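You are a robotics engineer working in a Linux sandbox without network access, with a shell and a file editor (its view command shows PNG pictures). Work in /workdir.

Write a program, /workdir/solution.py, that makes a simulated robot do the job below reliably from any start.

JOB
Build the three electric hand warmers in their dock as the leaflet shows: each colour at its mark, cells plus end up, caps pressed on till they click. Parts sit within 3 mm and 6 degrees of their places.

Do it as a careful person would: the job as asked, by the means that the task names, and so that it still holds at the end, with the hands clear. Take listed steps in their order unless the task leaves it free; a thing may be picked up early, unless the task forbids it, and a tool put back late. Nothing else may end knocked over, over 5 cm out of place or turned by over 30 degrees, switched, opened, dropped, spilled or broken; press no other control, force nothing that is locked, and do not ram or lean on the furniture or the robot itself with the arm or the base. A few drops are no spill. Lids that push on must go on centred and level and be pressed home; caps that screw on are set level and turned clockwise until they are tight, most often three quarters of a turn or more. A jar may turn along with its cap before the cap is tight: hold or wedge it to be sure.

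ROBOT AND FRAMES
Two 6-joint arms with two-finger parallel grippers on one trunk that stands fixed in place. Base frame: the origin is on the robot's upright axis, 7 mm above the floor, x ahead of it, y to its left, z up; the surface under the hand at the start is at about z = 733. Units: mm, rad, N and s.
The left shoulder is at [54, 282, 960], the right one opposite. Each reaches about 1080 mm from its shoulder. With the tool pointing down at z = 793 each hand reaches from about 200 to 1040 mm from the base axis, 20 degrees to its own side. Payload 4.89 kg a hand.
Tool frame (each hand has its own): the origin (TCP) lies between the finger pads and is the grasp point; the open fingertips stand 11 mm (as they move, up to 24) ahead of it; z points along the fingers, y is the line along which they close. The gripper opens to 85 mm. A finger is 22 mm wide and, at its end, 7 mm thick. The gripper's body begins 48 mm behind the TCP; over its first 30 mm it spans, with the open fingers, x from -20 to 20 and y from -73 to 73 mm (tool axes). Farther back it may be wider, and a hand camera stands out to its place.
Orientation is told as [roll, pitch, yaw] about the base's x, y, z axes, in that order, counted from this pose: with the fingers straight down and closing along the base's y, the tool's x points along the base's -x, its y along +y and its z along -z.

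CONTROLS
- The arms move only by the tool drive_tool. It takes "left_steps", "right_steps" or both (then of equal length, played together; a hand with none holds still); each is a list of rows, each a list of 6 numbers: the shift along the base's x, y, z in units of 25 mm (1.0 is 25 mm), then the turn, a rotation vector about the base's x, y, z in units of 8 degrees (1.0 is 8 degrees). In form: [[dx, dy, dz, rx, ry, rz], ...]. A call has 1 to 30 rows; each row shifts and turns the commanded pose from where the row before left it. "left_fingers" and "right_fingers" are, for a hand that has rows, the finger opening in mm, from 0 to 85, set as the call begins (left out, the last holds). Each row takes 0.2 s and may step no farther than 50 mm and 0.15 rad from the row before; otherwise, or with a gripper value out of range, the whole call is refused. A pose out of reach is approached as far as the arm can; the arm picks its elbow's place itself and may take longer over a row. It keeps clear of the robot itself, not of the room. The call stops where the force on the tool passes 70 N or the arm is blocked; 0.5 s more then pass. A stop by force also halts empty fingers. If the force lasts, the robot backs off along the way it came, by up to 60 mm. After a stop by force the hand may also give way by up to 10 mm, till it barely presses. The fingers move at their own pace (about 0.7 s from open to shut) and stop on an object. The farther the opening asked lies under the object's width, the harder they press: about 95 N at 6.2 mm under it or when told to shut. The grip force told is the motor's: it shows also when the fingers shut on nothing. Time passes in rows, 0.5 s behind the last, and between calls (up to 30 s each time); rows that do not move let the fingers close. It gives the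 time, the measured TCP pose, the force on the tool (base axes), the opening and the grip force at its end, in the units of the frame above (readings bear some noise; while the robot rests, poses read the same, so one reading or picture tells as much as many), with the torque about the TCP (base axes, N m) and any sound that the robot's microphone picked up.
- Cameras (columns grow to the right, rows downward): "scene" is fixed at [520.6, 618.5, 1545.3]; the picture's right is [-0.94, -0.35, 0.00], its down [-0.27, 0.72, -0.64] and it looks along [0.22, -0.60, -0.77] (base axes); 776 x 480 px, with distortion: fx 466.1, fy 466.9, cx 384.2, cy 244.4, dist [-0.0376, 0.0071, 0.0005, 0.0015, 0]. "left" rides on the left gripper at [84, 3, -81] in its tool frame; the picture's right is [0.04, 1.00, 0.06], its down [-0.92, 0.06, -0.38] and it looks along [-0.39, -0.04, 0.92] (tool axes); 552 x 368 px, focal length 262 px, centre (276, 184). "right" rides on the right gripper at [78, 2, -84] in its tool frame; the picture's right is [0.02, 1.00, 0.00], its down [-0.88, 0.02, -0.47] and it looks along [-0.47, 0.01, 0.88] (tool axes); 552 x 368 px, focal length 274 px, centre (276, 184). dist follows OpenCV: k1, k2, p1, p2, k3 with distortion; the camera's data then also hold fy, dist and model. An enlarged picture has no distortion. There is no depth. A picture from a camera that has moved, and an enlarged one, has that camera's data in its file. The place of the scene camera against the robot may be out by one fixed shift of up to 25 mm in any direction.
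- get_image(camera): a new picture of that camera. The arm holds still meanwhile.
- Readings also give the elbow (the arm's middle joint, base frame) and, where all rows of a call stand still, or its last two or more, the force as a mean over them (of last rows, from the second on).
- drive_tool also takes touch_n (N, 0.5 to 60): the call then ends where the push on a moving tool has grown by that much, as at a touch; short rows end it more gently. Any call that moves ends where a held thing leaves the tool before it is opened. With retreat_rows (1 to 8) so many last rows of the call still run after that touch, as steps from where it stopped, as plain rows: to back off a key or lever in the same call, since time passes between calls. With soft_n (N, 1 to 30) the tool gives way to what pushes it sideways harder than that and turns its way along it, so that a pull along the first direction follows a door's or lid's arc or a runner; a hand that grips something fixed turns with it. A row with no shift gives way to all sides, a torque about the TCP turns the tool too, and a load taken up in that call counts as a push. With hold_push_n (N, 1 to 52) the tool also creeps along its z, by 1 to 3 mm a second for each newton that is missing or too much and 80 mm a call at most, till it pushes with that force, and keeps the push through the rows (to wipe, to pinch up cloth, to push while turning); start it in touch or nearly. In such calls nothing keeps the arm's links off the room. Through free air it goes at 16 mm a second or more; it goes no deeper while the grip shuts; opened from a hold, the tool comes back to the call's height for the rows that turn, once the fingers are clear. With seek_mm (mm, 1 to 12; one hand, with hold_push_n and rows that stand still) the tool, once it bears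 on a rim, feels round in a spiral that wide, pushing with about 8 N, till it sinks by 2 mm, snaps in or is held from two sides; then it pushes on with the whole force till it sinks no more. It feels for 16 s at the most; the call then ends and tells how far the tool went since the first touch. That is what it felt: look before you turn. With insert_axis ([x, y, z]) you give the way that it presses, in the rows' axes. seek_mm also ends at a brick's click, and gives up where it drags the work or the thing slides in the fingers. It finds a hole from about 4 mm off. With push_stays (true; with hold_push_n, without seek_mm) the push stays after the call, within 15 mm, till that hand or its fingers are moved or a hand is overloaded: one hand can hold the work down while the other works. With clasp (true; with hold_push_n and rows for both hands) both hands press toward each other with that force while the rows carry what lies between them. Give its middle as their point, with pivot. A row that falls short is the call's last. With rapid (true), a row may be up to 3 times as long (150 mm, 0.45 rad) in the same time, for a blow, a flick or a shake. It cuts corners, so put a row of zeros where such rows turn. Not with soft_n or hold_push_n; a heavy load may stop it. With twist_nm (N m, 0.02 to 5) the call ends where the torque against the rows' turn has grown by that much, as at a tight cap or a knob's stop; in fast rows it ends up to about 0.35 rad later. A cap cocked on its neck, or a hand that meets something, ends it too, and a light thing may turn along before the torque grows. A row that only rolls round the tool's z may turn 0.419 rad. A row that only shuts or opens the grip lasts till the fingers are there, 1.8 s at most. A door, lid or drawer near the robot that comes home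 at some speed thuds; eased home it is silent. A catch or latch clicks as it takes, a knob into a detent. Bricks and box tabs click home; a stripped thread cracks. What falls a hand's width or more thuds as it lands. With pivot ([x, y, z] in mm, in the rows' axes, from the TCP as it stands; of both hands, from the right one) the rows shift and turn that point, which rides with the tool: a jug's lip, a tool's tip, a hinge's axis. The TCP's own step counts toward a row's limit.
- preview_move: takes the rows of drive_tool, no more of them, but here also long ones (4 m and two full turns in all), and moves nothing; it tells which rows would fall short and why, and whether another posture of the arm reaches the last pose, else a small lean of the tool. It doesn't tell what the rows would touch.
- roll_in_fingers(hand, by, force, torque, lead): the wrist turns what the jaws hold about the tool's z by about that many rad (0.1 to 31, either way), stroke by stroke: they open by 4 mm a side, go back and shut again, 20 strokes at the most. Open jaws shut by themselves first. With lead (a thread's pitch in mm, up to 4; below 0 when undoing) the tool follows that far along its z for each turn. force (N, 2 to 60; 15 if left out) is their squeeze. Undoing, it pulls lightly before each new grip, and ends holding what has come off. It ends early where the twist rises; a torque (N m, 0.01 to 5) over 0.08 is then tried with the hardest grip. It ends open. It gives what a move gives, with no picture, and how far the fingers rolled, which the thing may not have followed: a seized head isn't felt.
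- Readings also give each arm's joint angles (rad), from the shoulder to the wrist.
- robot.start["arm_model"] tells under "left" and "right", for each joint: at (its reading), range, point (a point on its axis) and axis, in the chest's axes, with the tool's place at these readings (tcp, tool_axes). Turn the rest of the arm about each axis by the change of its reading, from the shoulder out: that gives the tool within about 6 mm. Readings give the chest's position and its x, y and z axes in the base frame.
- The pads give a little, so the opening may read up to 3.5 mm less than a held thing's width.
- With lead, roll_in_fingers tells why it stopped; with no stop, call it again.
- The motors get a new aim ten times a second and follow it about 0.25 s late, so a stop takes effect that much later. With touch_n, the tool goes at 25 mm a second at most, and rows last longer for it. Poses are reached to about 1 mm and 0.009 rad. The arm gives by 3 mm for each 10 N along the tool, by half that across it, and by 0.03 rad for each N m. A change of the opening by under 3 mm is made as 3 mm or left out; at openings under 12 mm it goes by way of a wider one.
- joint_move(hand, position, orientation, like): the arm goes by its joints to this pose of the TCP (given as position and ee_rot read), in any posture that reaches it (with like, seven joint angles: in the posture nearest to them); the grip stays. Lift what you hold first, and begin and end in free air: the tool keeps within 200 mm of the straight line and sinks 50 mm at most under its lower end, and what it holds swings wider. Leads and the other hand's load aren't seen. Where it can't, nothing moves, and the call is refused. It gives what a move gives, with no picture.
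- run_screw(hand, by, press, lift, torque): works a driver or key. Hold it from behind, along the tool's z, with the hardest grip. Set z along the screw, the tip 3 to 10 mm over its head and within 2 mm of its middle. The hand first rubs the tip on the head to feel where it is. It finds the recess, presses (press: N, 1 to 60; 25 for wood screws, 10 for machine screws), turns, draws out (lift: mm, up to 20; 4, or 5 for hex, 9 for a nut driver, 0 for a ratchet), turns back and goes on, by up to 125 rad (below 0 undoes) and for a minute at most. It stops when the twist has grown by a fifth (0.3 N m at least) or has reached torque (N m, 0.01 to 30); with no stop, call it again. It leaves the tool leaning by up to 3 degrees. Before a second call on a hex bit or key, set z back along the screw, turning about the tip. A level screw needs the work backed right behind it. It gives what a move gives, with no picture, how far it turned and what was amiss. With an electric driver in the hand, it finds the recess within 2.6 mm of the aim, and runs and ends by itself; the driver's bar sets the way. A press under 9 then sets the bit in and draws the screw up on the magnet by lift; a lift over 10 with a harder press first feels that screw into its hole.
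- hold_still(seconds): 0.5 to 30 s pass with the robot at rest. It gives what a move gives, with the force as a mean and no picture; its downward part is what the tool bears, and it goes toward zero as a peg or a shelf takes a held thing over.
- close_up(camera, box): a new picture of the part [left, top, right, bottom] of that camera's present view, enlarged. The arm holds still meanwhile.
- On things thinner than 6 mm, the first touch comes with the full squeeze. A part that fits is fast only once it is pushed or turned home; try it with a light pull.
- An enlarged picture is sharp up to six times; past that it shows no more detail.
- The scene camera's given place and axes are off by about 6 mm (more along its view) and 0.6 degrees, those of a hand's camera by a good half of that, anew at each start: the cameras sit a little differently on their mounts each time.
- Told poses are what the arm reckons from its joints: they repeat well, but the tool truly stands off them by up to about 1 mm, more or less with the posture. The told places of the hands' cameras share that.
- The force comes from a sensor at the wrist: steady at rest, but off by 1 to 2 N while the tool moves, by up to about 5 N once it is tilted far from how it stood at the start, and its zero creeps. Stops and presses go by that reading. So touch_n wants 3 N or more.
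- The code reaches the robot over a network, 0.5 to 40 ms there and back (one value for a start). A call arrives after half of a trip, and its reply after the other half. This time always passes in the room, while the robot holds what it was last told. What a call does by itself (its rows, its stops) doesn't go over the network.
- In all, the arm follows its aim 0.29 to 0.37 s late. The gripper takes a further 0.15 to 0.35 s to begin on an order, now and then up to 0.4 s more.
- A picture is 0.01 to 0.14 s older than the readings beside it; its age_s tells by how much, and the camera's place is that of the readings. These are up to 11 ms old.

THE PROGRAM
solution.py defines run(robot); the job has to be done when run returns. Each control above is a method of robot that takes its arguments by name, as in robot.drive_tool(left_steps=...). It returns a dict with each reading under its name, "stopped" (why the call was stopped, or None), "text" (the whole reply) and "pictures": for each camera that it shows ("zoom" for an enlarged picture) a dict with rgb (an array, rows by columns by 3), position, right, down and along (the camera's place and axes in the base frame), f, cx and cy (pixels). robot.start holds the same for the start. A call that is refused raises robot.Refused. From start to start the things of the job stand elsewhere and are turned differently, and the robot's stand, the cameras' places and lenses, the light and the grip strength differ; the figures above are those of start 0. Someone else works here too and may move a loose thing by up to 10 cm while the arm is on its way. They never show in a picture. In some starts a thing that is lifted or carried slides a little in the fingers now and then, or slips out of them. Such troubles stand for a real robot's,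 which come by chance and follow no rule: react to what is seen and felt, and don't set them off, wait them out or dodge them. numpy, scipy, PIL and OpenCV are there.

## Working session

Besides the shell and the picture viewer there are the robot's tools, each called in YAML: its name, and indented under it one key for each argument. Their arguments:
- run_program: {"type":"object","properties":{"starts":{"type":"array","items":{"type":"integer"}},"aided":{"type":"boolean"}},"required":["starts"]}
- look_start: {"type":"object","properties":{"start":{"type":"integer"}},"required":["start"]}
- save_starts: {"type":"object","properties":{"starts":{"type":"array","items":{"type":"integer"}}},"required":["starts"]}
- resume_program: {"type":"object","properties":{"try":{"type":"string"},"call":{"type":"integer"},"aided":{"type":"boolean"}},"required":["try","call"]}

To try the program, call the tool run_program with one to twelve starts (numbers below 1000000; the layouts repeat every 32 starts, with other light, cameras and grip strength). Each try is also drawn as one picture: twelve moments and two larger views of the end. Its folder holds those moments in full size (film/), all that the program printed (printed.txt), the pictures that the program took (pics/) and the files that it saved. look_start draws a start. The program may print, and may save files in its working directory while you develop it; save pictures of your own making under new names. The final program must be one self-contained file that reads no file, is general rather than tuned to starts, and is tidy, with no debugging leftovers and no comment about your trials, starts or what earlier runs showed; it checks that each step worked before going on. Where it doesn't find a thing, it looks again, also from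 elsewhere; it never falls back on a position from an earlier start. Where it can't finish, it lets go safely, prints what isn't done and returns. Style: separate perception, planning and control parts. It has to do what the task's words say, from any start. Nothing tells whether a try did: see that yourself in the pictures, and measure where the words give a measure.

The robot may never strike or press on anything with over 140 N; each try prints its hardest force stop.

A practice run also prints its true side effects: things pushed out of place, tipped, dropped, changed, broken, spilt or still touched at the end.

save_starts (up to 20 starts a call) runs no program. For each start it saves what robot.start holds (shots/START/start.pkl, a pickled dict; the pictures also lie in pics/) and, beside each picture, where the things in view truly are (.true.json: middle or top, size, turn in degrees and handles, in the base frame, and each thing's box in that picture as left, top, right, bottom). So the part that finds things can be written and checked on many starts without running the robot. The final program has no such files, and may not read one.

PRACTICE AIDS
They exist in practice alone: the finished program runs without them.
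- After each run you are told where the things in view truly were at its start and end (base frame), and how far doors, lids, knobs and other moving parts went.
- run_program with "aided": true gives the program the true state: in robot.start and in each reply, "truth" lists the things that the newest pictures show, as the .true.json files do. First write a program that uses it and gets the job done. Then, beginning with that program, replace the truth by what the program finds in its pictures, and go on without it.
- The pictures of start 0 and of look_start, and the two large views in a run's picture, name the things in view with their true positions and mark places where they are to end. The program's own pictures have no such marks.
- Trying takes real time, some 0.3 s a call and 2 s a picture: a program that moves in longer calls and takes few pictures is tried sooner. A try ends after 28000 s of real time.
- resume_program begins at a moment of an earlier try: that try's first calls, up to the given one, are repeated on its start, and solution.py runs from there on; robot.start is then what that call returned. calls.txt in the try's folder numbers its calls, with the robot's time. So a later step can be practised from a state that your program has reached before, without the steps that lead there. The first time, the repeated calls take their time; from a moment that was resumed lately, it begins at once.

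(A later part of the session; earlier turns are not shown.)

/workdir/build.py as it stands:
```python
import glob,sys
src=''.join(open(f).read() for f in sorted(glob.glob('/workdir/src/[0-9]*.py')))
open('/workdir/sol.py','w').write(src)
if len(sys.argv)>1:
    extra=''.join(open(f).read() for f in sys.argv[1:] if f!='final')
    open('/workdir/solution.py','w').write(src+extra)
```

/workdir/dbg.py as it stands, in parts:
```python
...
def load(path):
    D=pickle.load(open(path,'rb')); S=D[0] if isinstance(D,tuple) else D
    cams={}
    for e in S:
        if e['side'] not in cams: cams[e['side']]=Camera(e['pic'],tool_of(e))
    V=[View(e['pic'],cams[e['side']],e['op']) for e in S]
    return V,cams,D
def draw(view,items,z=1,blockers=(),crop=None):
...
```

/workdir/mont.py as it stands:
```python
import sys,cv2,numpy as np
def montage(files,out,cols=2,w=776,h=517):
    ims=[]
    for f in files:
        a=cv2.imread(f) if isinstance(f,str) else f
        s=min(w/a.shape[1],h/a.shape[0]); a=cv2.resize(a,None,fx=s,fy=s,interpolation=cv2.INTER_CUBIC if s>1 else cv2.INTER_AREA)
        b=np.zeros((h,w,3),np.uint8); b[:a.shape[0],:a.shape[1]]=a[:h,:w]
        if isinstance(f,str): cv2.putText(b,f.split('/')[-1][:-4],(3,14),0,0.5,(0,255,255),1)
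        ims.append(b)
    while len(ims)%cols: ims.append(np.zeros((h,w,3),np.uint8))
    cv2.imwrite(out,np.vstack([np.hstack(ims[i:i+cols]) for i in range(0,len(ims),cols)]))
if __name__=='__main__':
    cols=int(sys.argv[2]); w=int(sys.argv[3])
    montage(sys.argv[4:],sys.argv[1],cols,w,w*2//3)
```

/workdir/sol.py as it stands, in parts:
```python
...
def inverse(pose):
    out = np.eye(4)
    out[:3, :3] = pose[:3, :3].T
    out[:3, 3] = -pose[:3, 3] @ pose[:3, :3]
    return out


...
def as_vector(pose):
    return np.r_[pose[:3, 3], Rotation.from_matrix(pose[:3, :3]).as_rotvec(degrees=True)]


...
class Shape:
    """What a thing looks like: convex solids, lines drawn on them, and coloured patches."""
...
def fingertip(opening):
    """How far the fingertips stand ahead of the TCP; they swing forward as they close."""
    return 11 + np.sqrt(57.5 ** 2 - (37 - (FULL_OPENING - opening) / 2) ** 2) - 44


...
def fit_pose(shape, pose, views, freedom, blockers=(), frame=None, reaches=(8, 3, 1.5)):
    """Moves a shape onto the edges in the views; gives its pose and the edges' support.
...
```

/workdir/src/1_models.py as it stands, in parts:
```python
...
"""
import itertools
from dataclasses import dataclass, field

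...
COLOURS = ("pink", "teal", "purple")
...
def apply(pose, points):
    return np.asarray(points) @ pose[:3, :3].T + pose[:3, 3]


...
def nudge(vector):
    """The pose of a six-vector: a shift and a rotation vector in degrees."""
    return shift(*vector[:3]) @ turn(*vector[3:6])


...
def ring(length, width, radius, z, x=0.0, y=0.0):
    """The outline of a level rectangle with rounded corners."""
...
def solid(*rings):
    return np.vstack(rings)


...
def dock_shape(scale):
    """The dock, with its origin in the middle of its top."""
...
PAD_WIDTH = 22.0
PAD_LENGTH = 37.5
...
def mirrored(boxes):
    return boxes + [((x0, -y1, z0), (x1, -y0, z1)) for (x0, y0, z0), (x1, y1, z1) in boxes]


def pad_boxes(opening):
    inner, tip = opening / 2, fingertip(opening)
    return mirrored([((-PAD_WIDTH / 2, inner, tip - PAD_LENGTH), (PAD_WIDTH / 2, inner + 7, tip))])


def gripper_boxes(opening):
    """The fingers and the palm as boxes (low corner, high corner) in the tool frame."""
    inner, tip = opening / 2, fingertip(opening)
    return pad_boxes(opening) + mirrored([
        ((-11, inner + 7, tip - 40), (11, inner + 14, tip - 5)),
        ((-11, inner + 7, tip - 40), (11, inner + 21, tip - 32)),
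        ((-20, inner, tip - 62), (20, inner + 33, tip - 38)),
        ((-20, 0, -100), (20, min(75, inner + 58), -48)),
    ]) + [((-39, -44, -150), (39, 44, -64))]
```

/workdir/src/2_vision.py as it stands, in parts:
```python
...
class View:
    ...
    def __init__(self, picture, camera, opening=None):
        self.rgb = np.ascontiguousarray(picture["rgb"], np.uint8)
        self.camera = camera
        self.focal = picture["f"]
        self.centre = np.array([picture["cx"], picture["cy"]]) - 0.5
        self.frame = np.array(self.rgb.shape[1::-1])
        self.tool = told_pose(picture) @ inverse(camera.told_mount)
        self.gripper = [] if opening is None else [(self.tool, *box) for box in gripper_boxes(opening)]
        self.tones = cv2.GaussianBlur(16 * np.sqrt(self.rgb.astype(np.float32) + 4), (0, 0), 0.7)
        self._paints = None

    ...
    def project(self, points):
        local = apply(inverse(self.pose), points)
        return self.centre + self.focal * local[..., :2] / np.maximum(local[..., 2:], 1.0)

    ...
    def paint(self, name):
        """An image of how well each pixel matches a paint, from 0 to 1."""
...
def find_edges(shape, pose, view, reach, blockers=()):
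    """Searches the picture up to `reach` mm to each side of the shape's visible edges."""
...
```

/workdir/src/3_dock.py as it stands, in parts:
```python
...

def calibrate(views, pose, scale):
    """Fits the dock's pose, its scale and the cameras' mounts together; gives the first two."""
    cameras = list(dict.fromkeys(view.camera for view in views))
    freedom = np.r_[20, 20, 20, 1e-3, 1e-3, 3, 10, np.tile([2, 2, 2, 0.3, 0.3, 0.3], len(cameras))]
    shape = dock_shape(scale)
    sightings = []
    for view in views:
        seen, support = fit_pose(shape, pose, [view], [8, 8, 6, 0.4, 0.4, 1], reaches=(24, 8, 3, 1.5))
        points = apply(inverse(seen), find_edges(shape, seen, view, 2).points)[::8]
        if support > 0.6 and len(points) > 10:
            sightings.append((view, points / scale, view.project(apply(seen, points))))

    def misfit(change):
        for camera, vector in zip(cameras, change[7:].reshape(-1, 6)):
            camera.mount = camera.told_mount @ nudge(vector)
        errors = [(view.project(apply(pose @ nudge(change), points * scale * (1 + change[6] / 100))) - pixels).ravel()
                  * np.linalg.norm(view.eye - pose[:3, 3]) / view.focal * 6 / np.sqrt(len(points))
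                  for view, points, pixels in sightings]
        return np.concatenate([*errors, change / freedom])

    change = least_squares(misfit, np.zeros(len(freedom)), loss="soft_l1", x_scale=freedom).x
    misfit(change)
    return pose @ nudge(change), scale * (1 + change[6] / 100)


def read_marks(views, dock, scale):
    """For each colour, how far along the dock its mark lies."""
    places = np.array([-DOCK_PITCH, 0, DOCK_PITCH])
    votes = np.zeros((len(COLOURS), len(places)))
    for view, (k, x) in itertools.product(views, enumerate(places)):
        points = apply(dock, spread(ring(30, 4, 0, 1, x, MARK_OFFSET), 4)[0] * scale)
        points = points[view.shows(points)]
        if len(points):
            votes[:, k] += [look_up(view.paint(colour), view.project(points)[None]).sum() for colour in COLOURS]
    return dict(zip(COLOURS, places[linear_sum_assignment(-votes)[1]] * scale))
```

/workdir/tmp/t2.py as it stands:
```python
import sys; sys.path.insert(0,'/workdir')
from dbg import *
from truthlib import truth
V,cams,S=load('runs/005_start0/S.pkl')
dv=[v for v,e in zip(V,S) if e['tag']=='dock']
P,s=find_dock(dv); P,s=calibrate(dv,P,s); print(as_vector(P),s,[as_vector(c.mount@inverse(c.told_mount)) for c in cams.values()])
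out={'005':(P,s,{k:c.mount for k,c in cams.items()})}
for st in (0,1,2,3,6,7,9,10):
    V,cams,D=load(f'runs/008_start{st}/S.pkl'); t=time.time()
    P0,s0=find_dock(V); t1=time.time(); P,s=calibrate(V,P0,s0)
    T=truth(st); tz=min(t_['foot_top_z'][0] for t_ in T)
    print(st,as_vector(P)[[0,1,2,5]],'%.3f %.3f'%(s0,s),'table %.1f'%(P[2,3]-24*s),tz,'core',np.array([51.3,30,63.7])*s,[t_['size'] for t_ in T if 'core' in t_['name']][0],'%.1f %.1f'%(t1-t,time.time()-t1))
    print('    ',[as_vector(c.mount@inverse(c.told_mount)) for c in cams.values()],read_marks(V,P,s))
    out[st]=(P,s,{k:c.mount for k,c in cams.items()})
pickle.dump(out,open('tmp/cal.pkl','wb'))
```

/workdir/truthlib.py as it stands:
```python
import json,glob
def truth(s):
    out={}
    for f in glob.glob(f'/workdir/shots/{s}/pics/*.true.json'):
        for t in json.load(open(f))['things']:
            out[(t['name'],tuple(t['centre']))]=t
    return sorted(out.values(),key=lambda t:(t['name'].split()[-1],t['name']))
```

View /workdir/tmp/v.png

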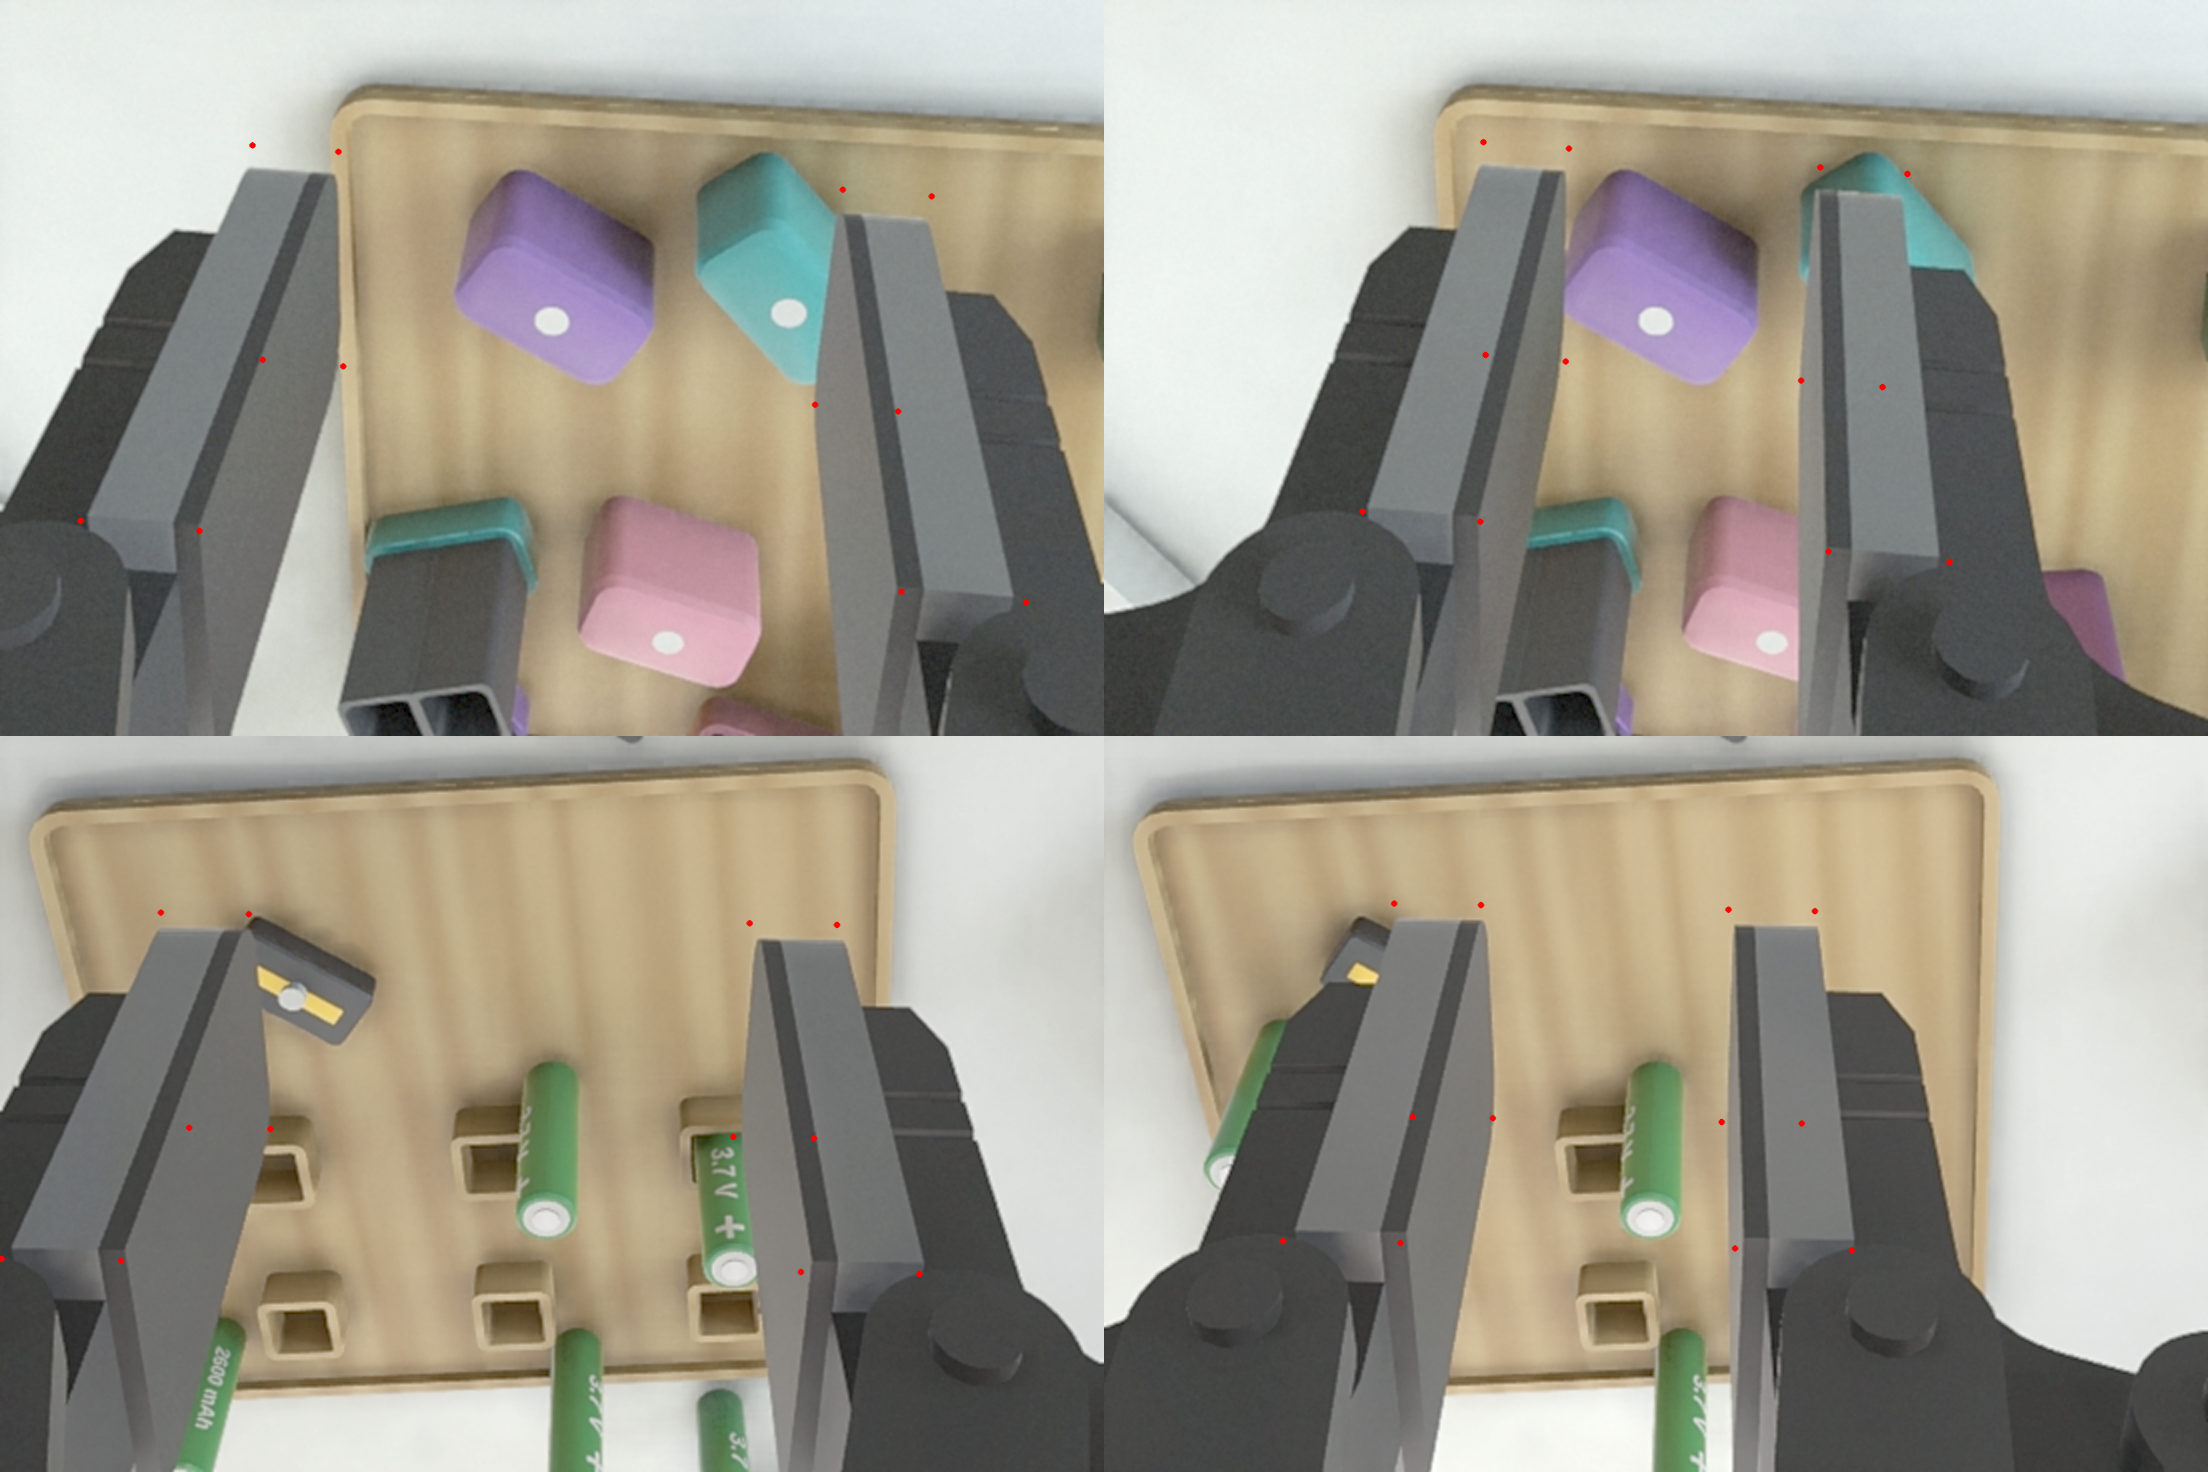

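```bash
cd /workdir && cat > tmp/t3.py <<'E'
import sys; sys.path.insert(0,'/workdir')
from dbg import *
V,cams,S=load('runs/005_start0/S.pkl')
C=pickle.load(open('tmp/cal.pkl','rb'))['005']
for k in cams: cams[k].mount=C[2][k]
def pads(op,r,th,io,L=37.5,W=22):
    tip=fingertip(op); sol=[];lines=[]
    a=np.radians(np.linspace(0,90,5))
    xz=np.c_[W/2-r+r*np.cos(a),tip-r+r*np.sin(a)]; xz=np.vstack([xz,xz*[-1,1],[[W/2,tip-L],[-W/2,tip-L]]])
    for sg in (1,-1):
        y0,y1=sg*(op/2+io),sg*(op/2+io+th)
        sol.append(np.vstack([np.insert(xz,1,y,1) for y in (y0,y1)]))
        lines.append(np.array([[W/2,y0,tip-L],[W/2,y1,tip-L]]))
    return Shape(sol,lines)
for r,th,io in [(2,6.6,.1),(3,6.6,.1),(4,6.6,.1),(5,6.6,.1),(4,6.6,0),(4,6.6,.3),(4,6.35,.2)]:
    ims=[]; print(r,th,io)
    for i in (0,1,2,32,33,34):
        op=S[i]['op']; sh=pads(op,r,th,io); v=V[i]; v.gripper=[]
        Q,q=fit_pose(sh,v.tool,[v],[3,3,3,.02,.02,.02]); print('  ',i,op,as_vector(inverse(v.tool)@Q)[:3],'%.2f'%q); ims.append(draw(v,[(sh,Q)]))
    if (r,th,io)==(4,6.6,.1): montage(ims,'tmp/v.png',3,552,368)
E
python3 tmp/t3.py
```

```text
2 6.6 0.1
   0 85.2 [ 0.08 -0.3   0.27] 0.85
   1 40.4 [-0.38 -0.23  0.67] 0.76
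   2 20.4 [-0.43 -0.22  0.7 ] 0.73
   32 85.2 [ 1.11  0.4  -0.2 ] 0.73
   33 40.0 [ 0.94  0.42 -0.08] 0.71
   34 20.0 [0.59 0.4  0.27] 0.73
3 6.6 0.1
   0 85.2 [ 0.09 -0.29  0.3 ] 0.85
   1 40.4 [-0.39 -0.23  0.68] 0.77
   2 20.4 [-0.44 -0.22  0.71] 0.77
   32 85.2 [ 1.12  0.39 -0.27] 0.75
   33 40.0 [ 0.93  0.42 -0.07] 0.71
   34 20.0 [0.58 0.4  0.27] 0.74
4 6.6 0.1
   0 85.2 [ 0.06 -0.3   0.27] 0.88
   1 40.4 [-0.41 -0.23  0.7 ] 0.82
   2 20.4 [-0.52 -0.22  0.77] 0.84
   32 85.2 [ 1.06  0.4  -0.22] 0.79
   33 40.0 [ 0.94  0.42 -0.09] 0.77
   34 20.0 [0.52 0.39 0.29] 0.81
5 6.6 0.1
   0 85.2 [ 0.04 -0.28  0.38] 0.89
   1 40.4 [-0.38 -0.23  0.71] 0.85
   2 20.4 [-0.41 -0.21  0.7 ] 0.85
   32 85.2 [ 1.07  0.39 -0.18] 0.81
   33 40.0 [ 0.92  0.42 -0.06] 0.78
   34 20.0 [0.61 0.4  0.26] 0.81
4 6.6 0
   0 85.2 [ 0.25 -0.3   0.12] 0.87
   1 40.4 [-0.1  -0.22  0.36] 0.82
   2 20.4 [ 0.03 -0.2   0.26] 0.83
   32 85.2 [ 1.25  0.42 -0.54] 0.79
   33 40.0 [ 1.24  0.44 -0.4 ] 0.74
   34 20.0 [ 1.07  0.43 -0.25] 0.79
4 6.6 0.3
   0 85.2 [-0.28 -0.31  0.55] 0.88
   1 40.4 [-1.05 -0.26  1.27] 0.84
   2 20.4 [-1.41 -0.25  1.6 ] 0.84
   32 85.2 [0.71 0.38 0.1 ] 0.81
   33 40.0 [0.31 0.37 0.53] 0.79
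   34 20.0 [-0.44  0.32  1.32] 0.82
4 6.35 0.2
   0 85.2 [ 0.13 -0.27  0.3 ] 0.88
   1 40.4 [-0.19 -0.18  0.5 ] 0.80
   2 20.4 [-0.04 -0.16  0.34] 0.81
   32 85.2 [ 1.11  0.41 -0.12] 0.77
   33 40.0 [ 1.19  0.44 -0.31] 0.71
   34 20.0 [ 1.1   0.47 -0.25] 0.79
```

```bash
cd /workdir && python3 - <<'E'
import re
p='src/1_models.py'; s=open(p).read()
s=s.replace('''def pad_boxes(opening):
    inner, tip = opening / 2, fingertip(opening)
    return mirrored([((-PAD_WIDTH / 2, inner, tip - PAD_LENGTH), (PAD_WIDTH / 2, inner + 7, tip))])
''','''def pad_shape(opening):
    """The two finger pads in the tool frame."""
    face = ring(PAD_WIDTH, 2 * PAD_LENGTH, 4.5, 0)[:, :2]
    face[:, 1] = face[:, 1].clip(0) + fingertip(opening) - PAD_LENGTH
    return Shape([solid(*(np.insert(face, 1, side * (opening / 2 + y), 1) for y in (0, 6.6))) for side in (1, -1)])
''')
s=s.replace('''    return pad_boxes(opening) + mirrored([
''','''    return mirrored([
        ((-11, inner, tip - PAD_LENGTH), (11, inner + 7, tip)),
''')
s=s.replace('import itertools\n','import copy\nimport itertools\n')
open(p,'w').write(s)
p='src/3_dock.py'; s=open(p).read()
a=s.index('def calibrate'); b=s.index('def read_marks')
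s=s[:a]+'''def sightings(shape, pose, view, freedom, reaches):
    """Points of the shape and the pixels where this view alone shows them: a list of one or none."""
    pose, support = fit_pose(shape, pose, [view], freedom, reaches=reaches)
    points = find_edges(shape, pose, view, 2).points[::6]
    return [(view, apply(inverse(pose), points), view.project(points))] if support > 0.65 and len(points) > 12 else []


def calibrate(views, dock, scale):
    """Fits the cameras' mounts, the dock's pose and its scale to how the dock and the fingers appear."""
    cameras = list(dict.fromkeys(view.camera for view in views))
    freedom = np.r_[20, 20, 20, 1e-3, 1e-3, 3, 10, np.tile([4, 4, 4, 0.4, 0.4, 0.4], len(cameras))]
    of_dock, of_fingers = [], []
    for view in views:
        of_dock += sightings(dock_shape(scale), dock, view, [8, 8, 6, 0.4, 0.4, 1], (24, 8, 3, 1.5))
        unmasked = copy.copy(view)
        unmasked.gripper = []
        of_fingers += sightings(pad_shape(view.opening), view.tool, unmasked, [4, 4, 4, 0.4, 0.4, 0.4], (14, 5, 2, 1))

    def misses(view, points, pixels):
        mm = np.linalg.norm(view.eye - points.mean(0)) / view.focal
        return (view.project(points) - pixels).ravel() * mm * 6 / np.sqrt(len(points))

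    def misfit(change):
        for camera, vector in zip(cameras, change[7:].reshape(-1, 6)):
            camera.mount = camera.told_mount @ nudge(vector)
        pose, growth = dock @ nudge(change), 1 + change[6] / 100
        return np.concatenate([misses(view, apply(pose, points * growth), pixels) for view, points, pixels in of_dock]
                              + [misses(view, apply(view.tool, points), pixels) for view, points, pixels in of_fingers]
                              + [change / freedom])

    change = least_squares(misfit, np.zeros(len(freedom)), loss="soft_l1", x_scale=freedom).x
    misfit(change)
    return dock @ nudge(change), scale * (1 + change[6] / 100)


'''+s[b:]
open(p,'w').write(s)
p='src/2_vision.py'; s=open(p).read()
s=s.replace("        self.gripper = [] if","        self.opening = opening\n        self.gripper = [] if")
open(p,'w').write(s)
E
python3 tmp/t2.py | cut -c1-150
cat >> dbg.py <<'E'
from truthlib import truth
def cal(st):
    V,cams,D=load(f'runs/008_start{st}/S.pkl'); P,s,M=pickle.load(open('tmp/cal.pkl','rb'))[st]
    for k in cams: cams[k].mount=M[k]
    return V,cams,D,P,s
def kind_of(t): return t['name'].split()[-1]
def colour_of(t): c=t['name'].split()[0]; return c if c in COLOURS else None
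E
cat > tmp/t4.py <<'E'
import sys; sys.path.insert(0,'/workdir')
from dbg import *
pal=dict(pink=(180,105,255),teal=(200,200,0),purple=(200,0,120),green=(0,200,0),wood=(40,110,160),dark=(0,0,0),pale=(230,230,230))
ims=[]
for st,i in [(0,6),(1,9),(2,6),(3,21),(6,18),(7,9),(9,6),(10,21)]:
    V,cams,D,P,s=cal(st); v=V[i]; print(v.camera.gains)
    tot=sum(v.paint(k) for k in pal)[...,None]
    im=sum(v.paint(k)[...,None]*np.array(c) for k,c in pal.items())+(1-tot).clip(0)*np.array([0,255,255])
    ims+=[v.rgb[...,::-1].copy(),im.clip(0,255).astype(np.uint8)]
montage(ims,'tmp/v.png',4,480,320)
E
python3 tmp/t4.py
```

```text
[ 843.77   30.7   755.19    0.     -0.   -141.32] 0.9516746867294831 [array([-0.07, -1.26,  2.32,  0.4 ,  0.27,  0.11]), array([0.68, 4.57, 1.11, 0.01
0 [ 843.67   30.74  754.29 -141.3 ] 0.934 0.952 table 731.4 733.0 core [48.82 28.55 60.62] [49.0, 29.0, 61.0] 0.9 1.0
     [array([-0.08, -0.74,  2.04,  0.42,  0.24,  0.06]), array([0.63, 4.08, 1.65, 0.  , 0.13, 0.06])] {'pink': np.float64(-80.89512826846902), 'teal':
1 [846.48   5.44 769.95 -70.43] 1.061 1.033 table 745.2 746.0 core [52.99 30.99 65.8 ] [53.0, 31.0, 66.0] 0.7 1.0
     [array([-3.35,  0.93,  2.78,  0.35,  0.28, -0.46]), array([-0.62,  0.23, -2.44,  0.26,  0.06, -0.13])] {'pink': np.float64(-87.8082830078939), 't
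2 [ 857.06   51.68  758.79 -110.13] 1.040 1.034 table 734.0 734.0 core [53.05 31.02 65.87] [53.0, 31.0, 66.0] 0.9 0.9
     [array([-4.87, -0.09, -0.31, -0.12, -0.01, -0.14]), array([ 1.04,  2.17,  5.73, -0.07,  0.18,  0.2 ])] {'pink': np.float64(-87.89547079137527), '
3 [877.62   9.25 766.59 -35.9 ] 1.050 1.034 table 741.8 743.0 core [53.06 31.03 65.89] [53.0, 31.0, 66.0] 0.9 0.9
     [array([-1.17, -0.88,  1.7 , -0.27,  0.22,  0.1 ]), array([-0.39,  2.28,  4.6 , -0.3 ,  0.3 , -0.  ])] {'pink': np.float64(-87.92128711638102), '
6 [842.15 -73.67 753.99 -42.88] 0.906 0.923 table 731.8 733.0 core [47.37 27.7  58.82] [48.0, 28.0, 59.0] 0.9 0.9
     [array([ 2.08,  0.02,  2.2 , -0.08,  0.05, -0.08]), array([-1.12, -0.82, -2.35, -0.47, -0.2 ,  0.34])] {'pink': np.float64(-78.49197586309936), '
7 [ 833.93  -83.1   770.35 -136.76] 0.931 0.923 table 748.2 749.0 core [47.37 27.7  58.82] [48.0, 28.0, 59.0] 0.9 0.9
     [array([-3.72, -3.06,  0.35,  0.26,  0.16,  0.51]), array([ 2.22,  5.82, -4.62,  0.08, -0.08, -0.07])] {'pink': np.float64(-78.49326381572254), '
9 [ 796.06 -175.94  757.18 -155.51] 0.970 0.987 table 733.5 734.0 core [50.63 29.61 62.87] [51.0, 30.0, 63.0] 0.9 0.9
     [array([0.27, 1.37, 1.23, 0.2 , 0.  , 0.22]), array([-0.41,  0.4 , -1.17,  0.25,  0.07,  0.29])] {'pink': np.float64(-83.88794911453303), 'teal':
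10 [ 798.12 -252.93  755.99 -104.37] 0.987 1.022 table 731.5 732.0 core [52.43 30.66 65.11] [53.0, 31.0, 65.0] 0.9 1.0
     [array([-0.31, -0.66, -2.5 ,  0.17,  0.33, -0.27]), array([ 0.78, -2.02, -3.75, -0.2 , -0.01, -0.13])] {'pink': np.float64(-86.87935265692427), '
[1.04 0.97 0.99]
[0.91 1.01 1.1 ]
[0.95 0.98 1.08]
[1.02 0.99 1.  ]
[0.97 0.99 1.05]
[1.02 0.93 1.06]
[0.98 0.98 1.05]
[0.91 1.01 1.1 ]
```

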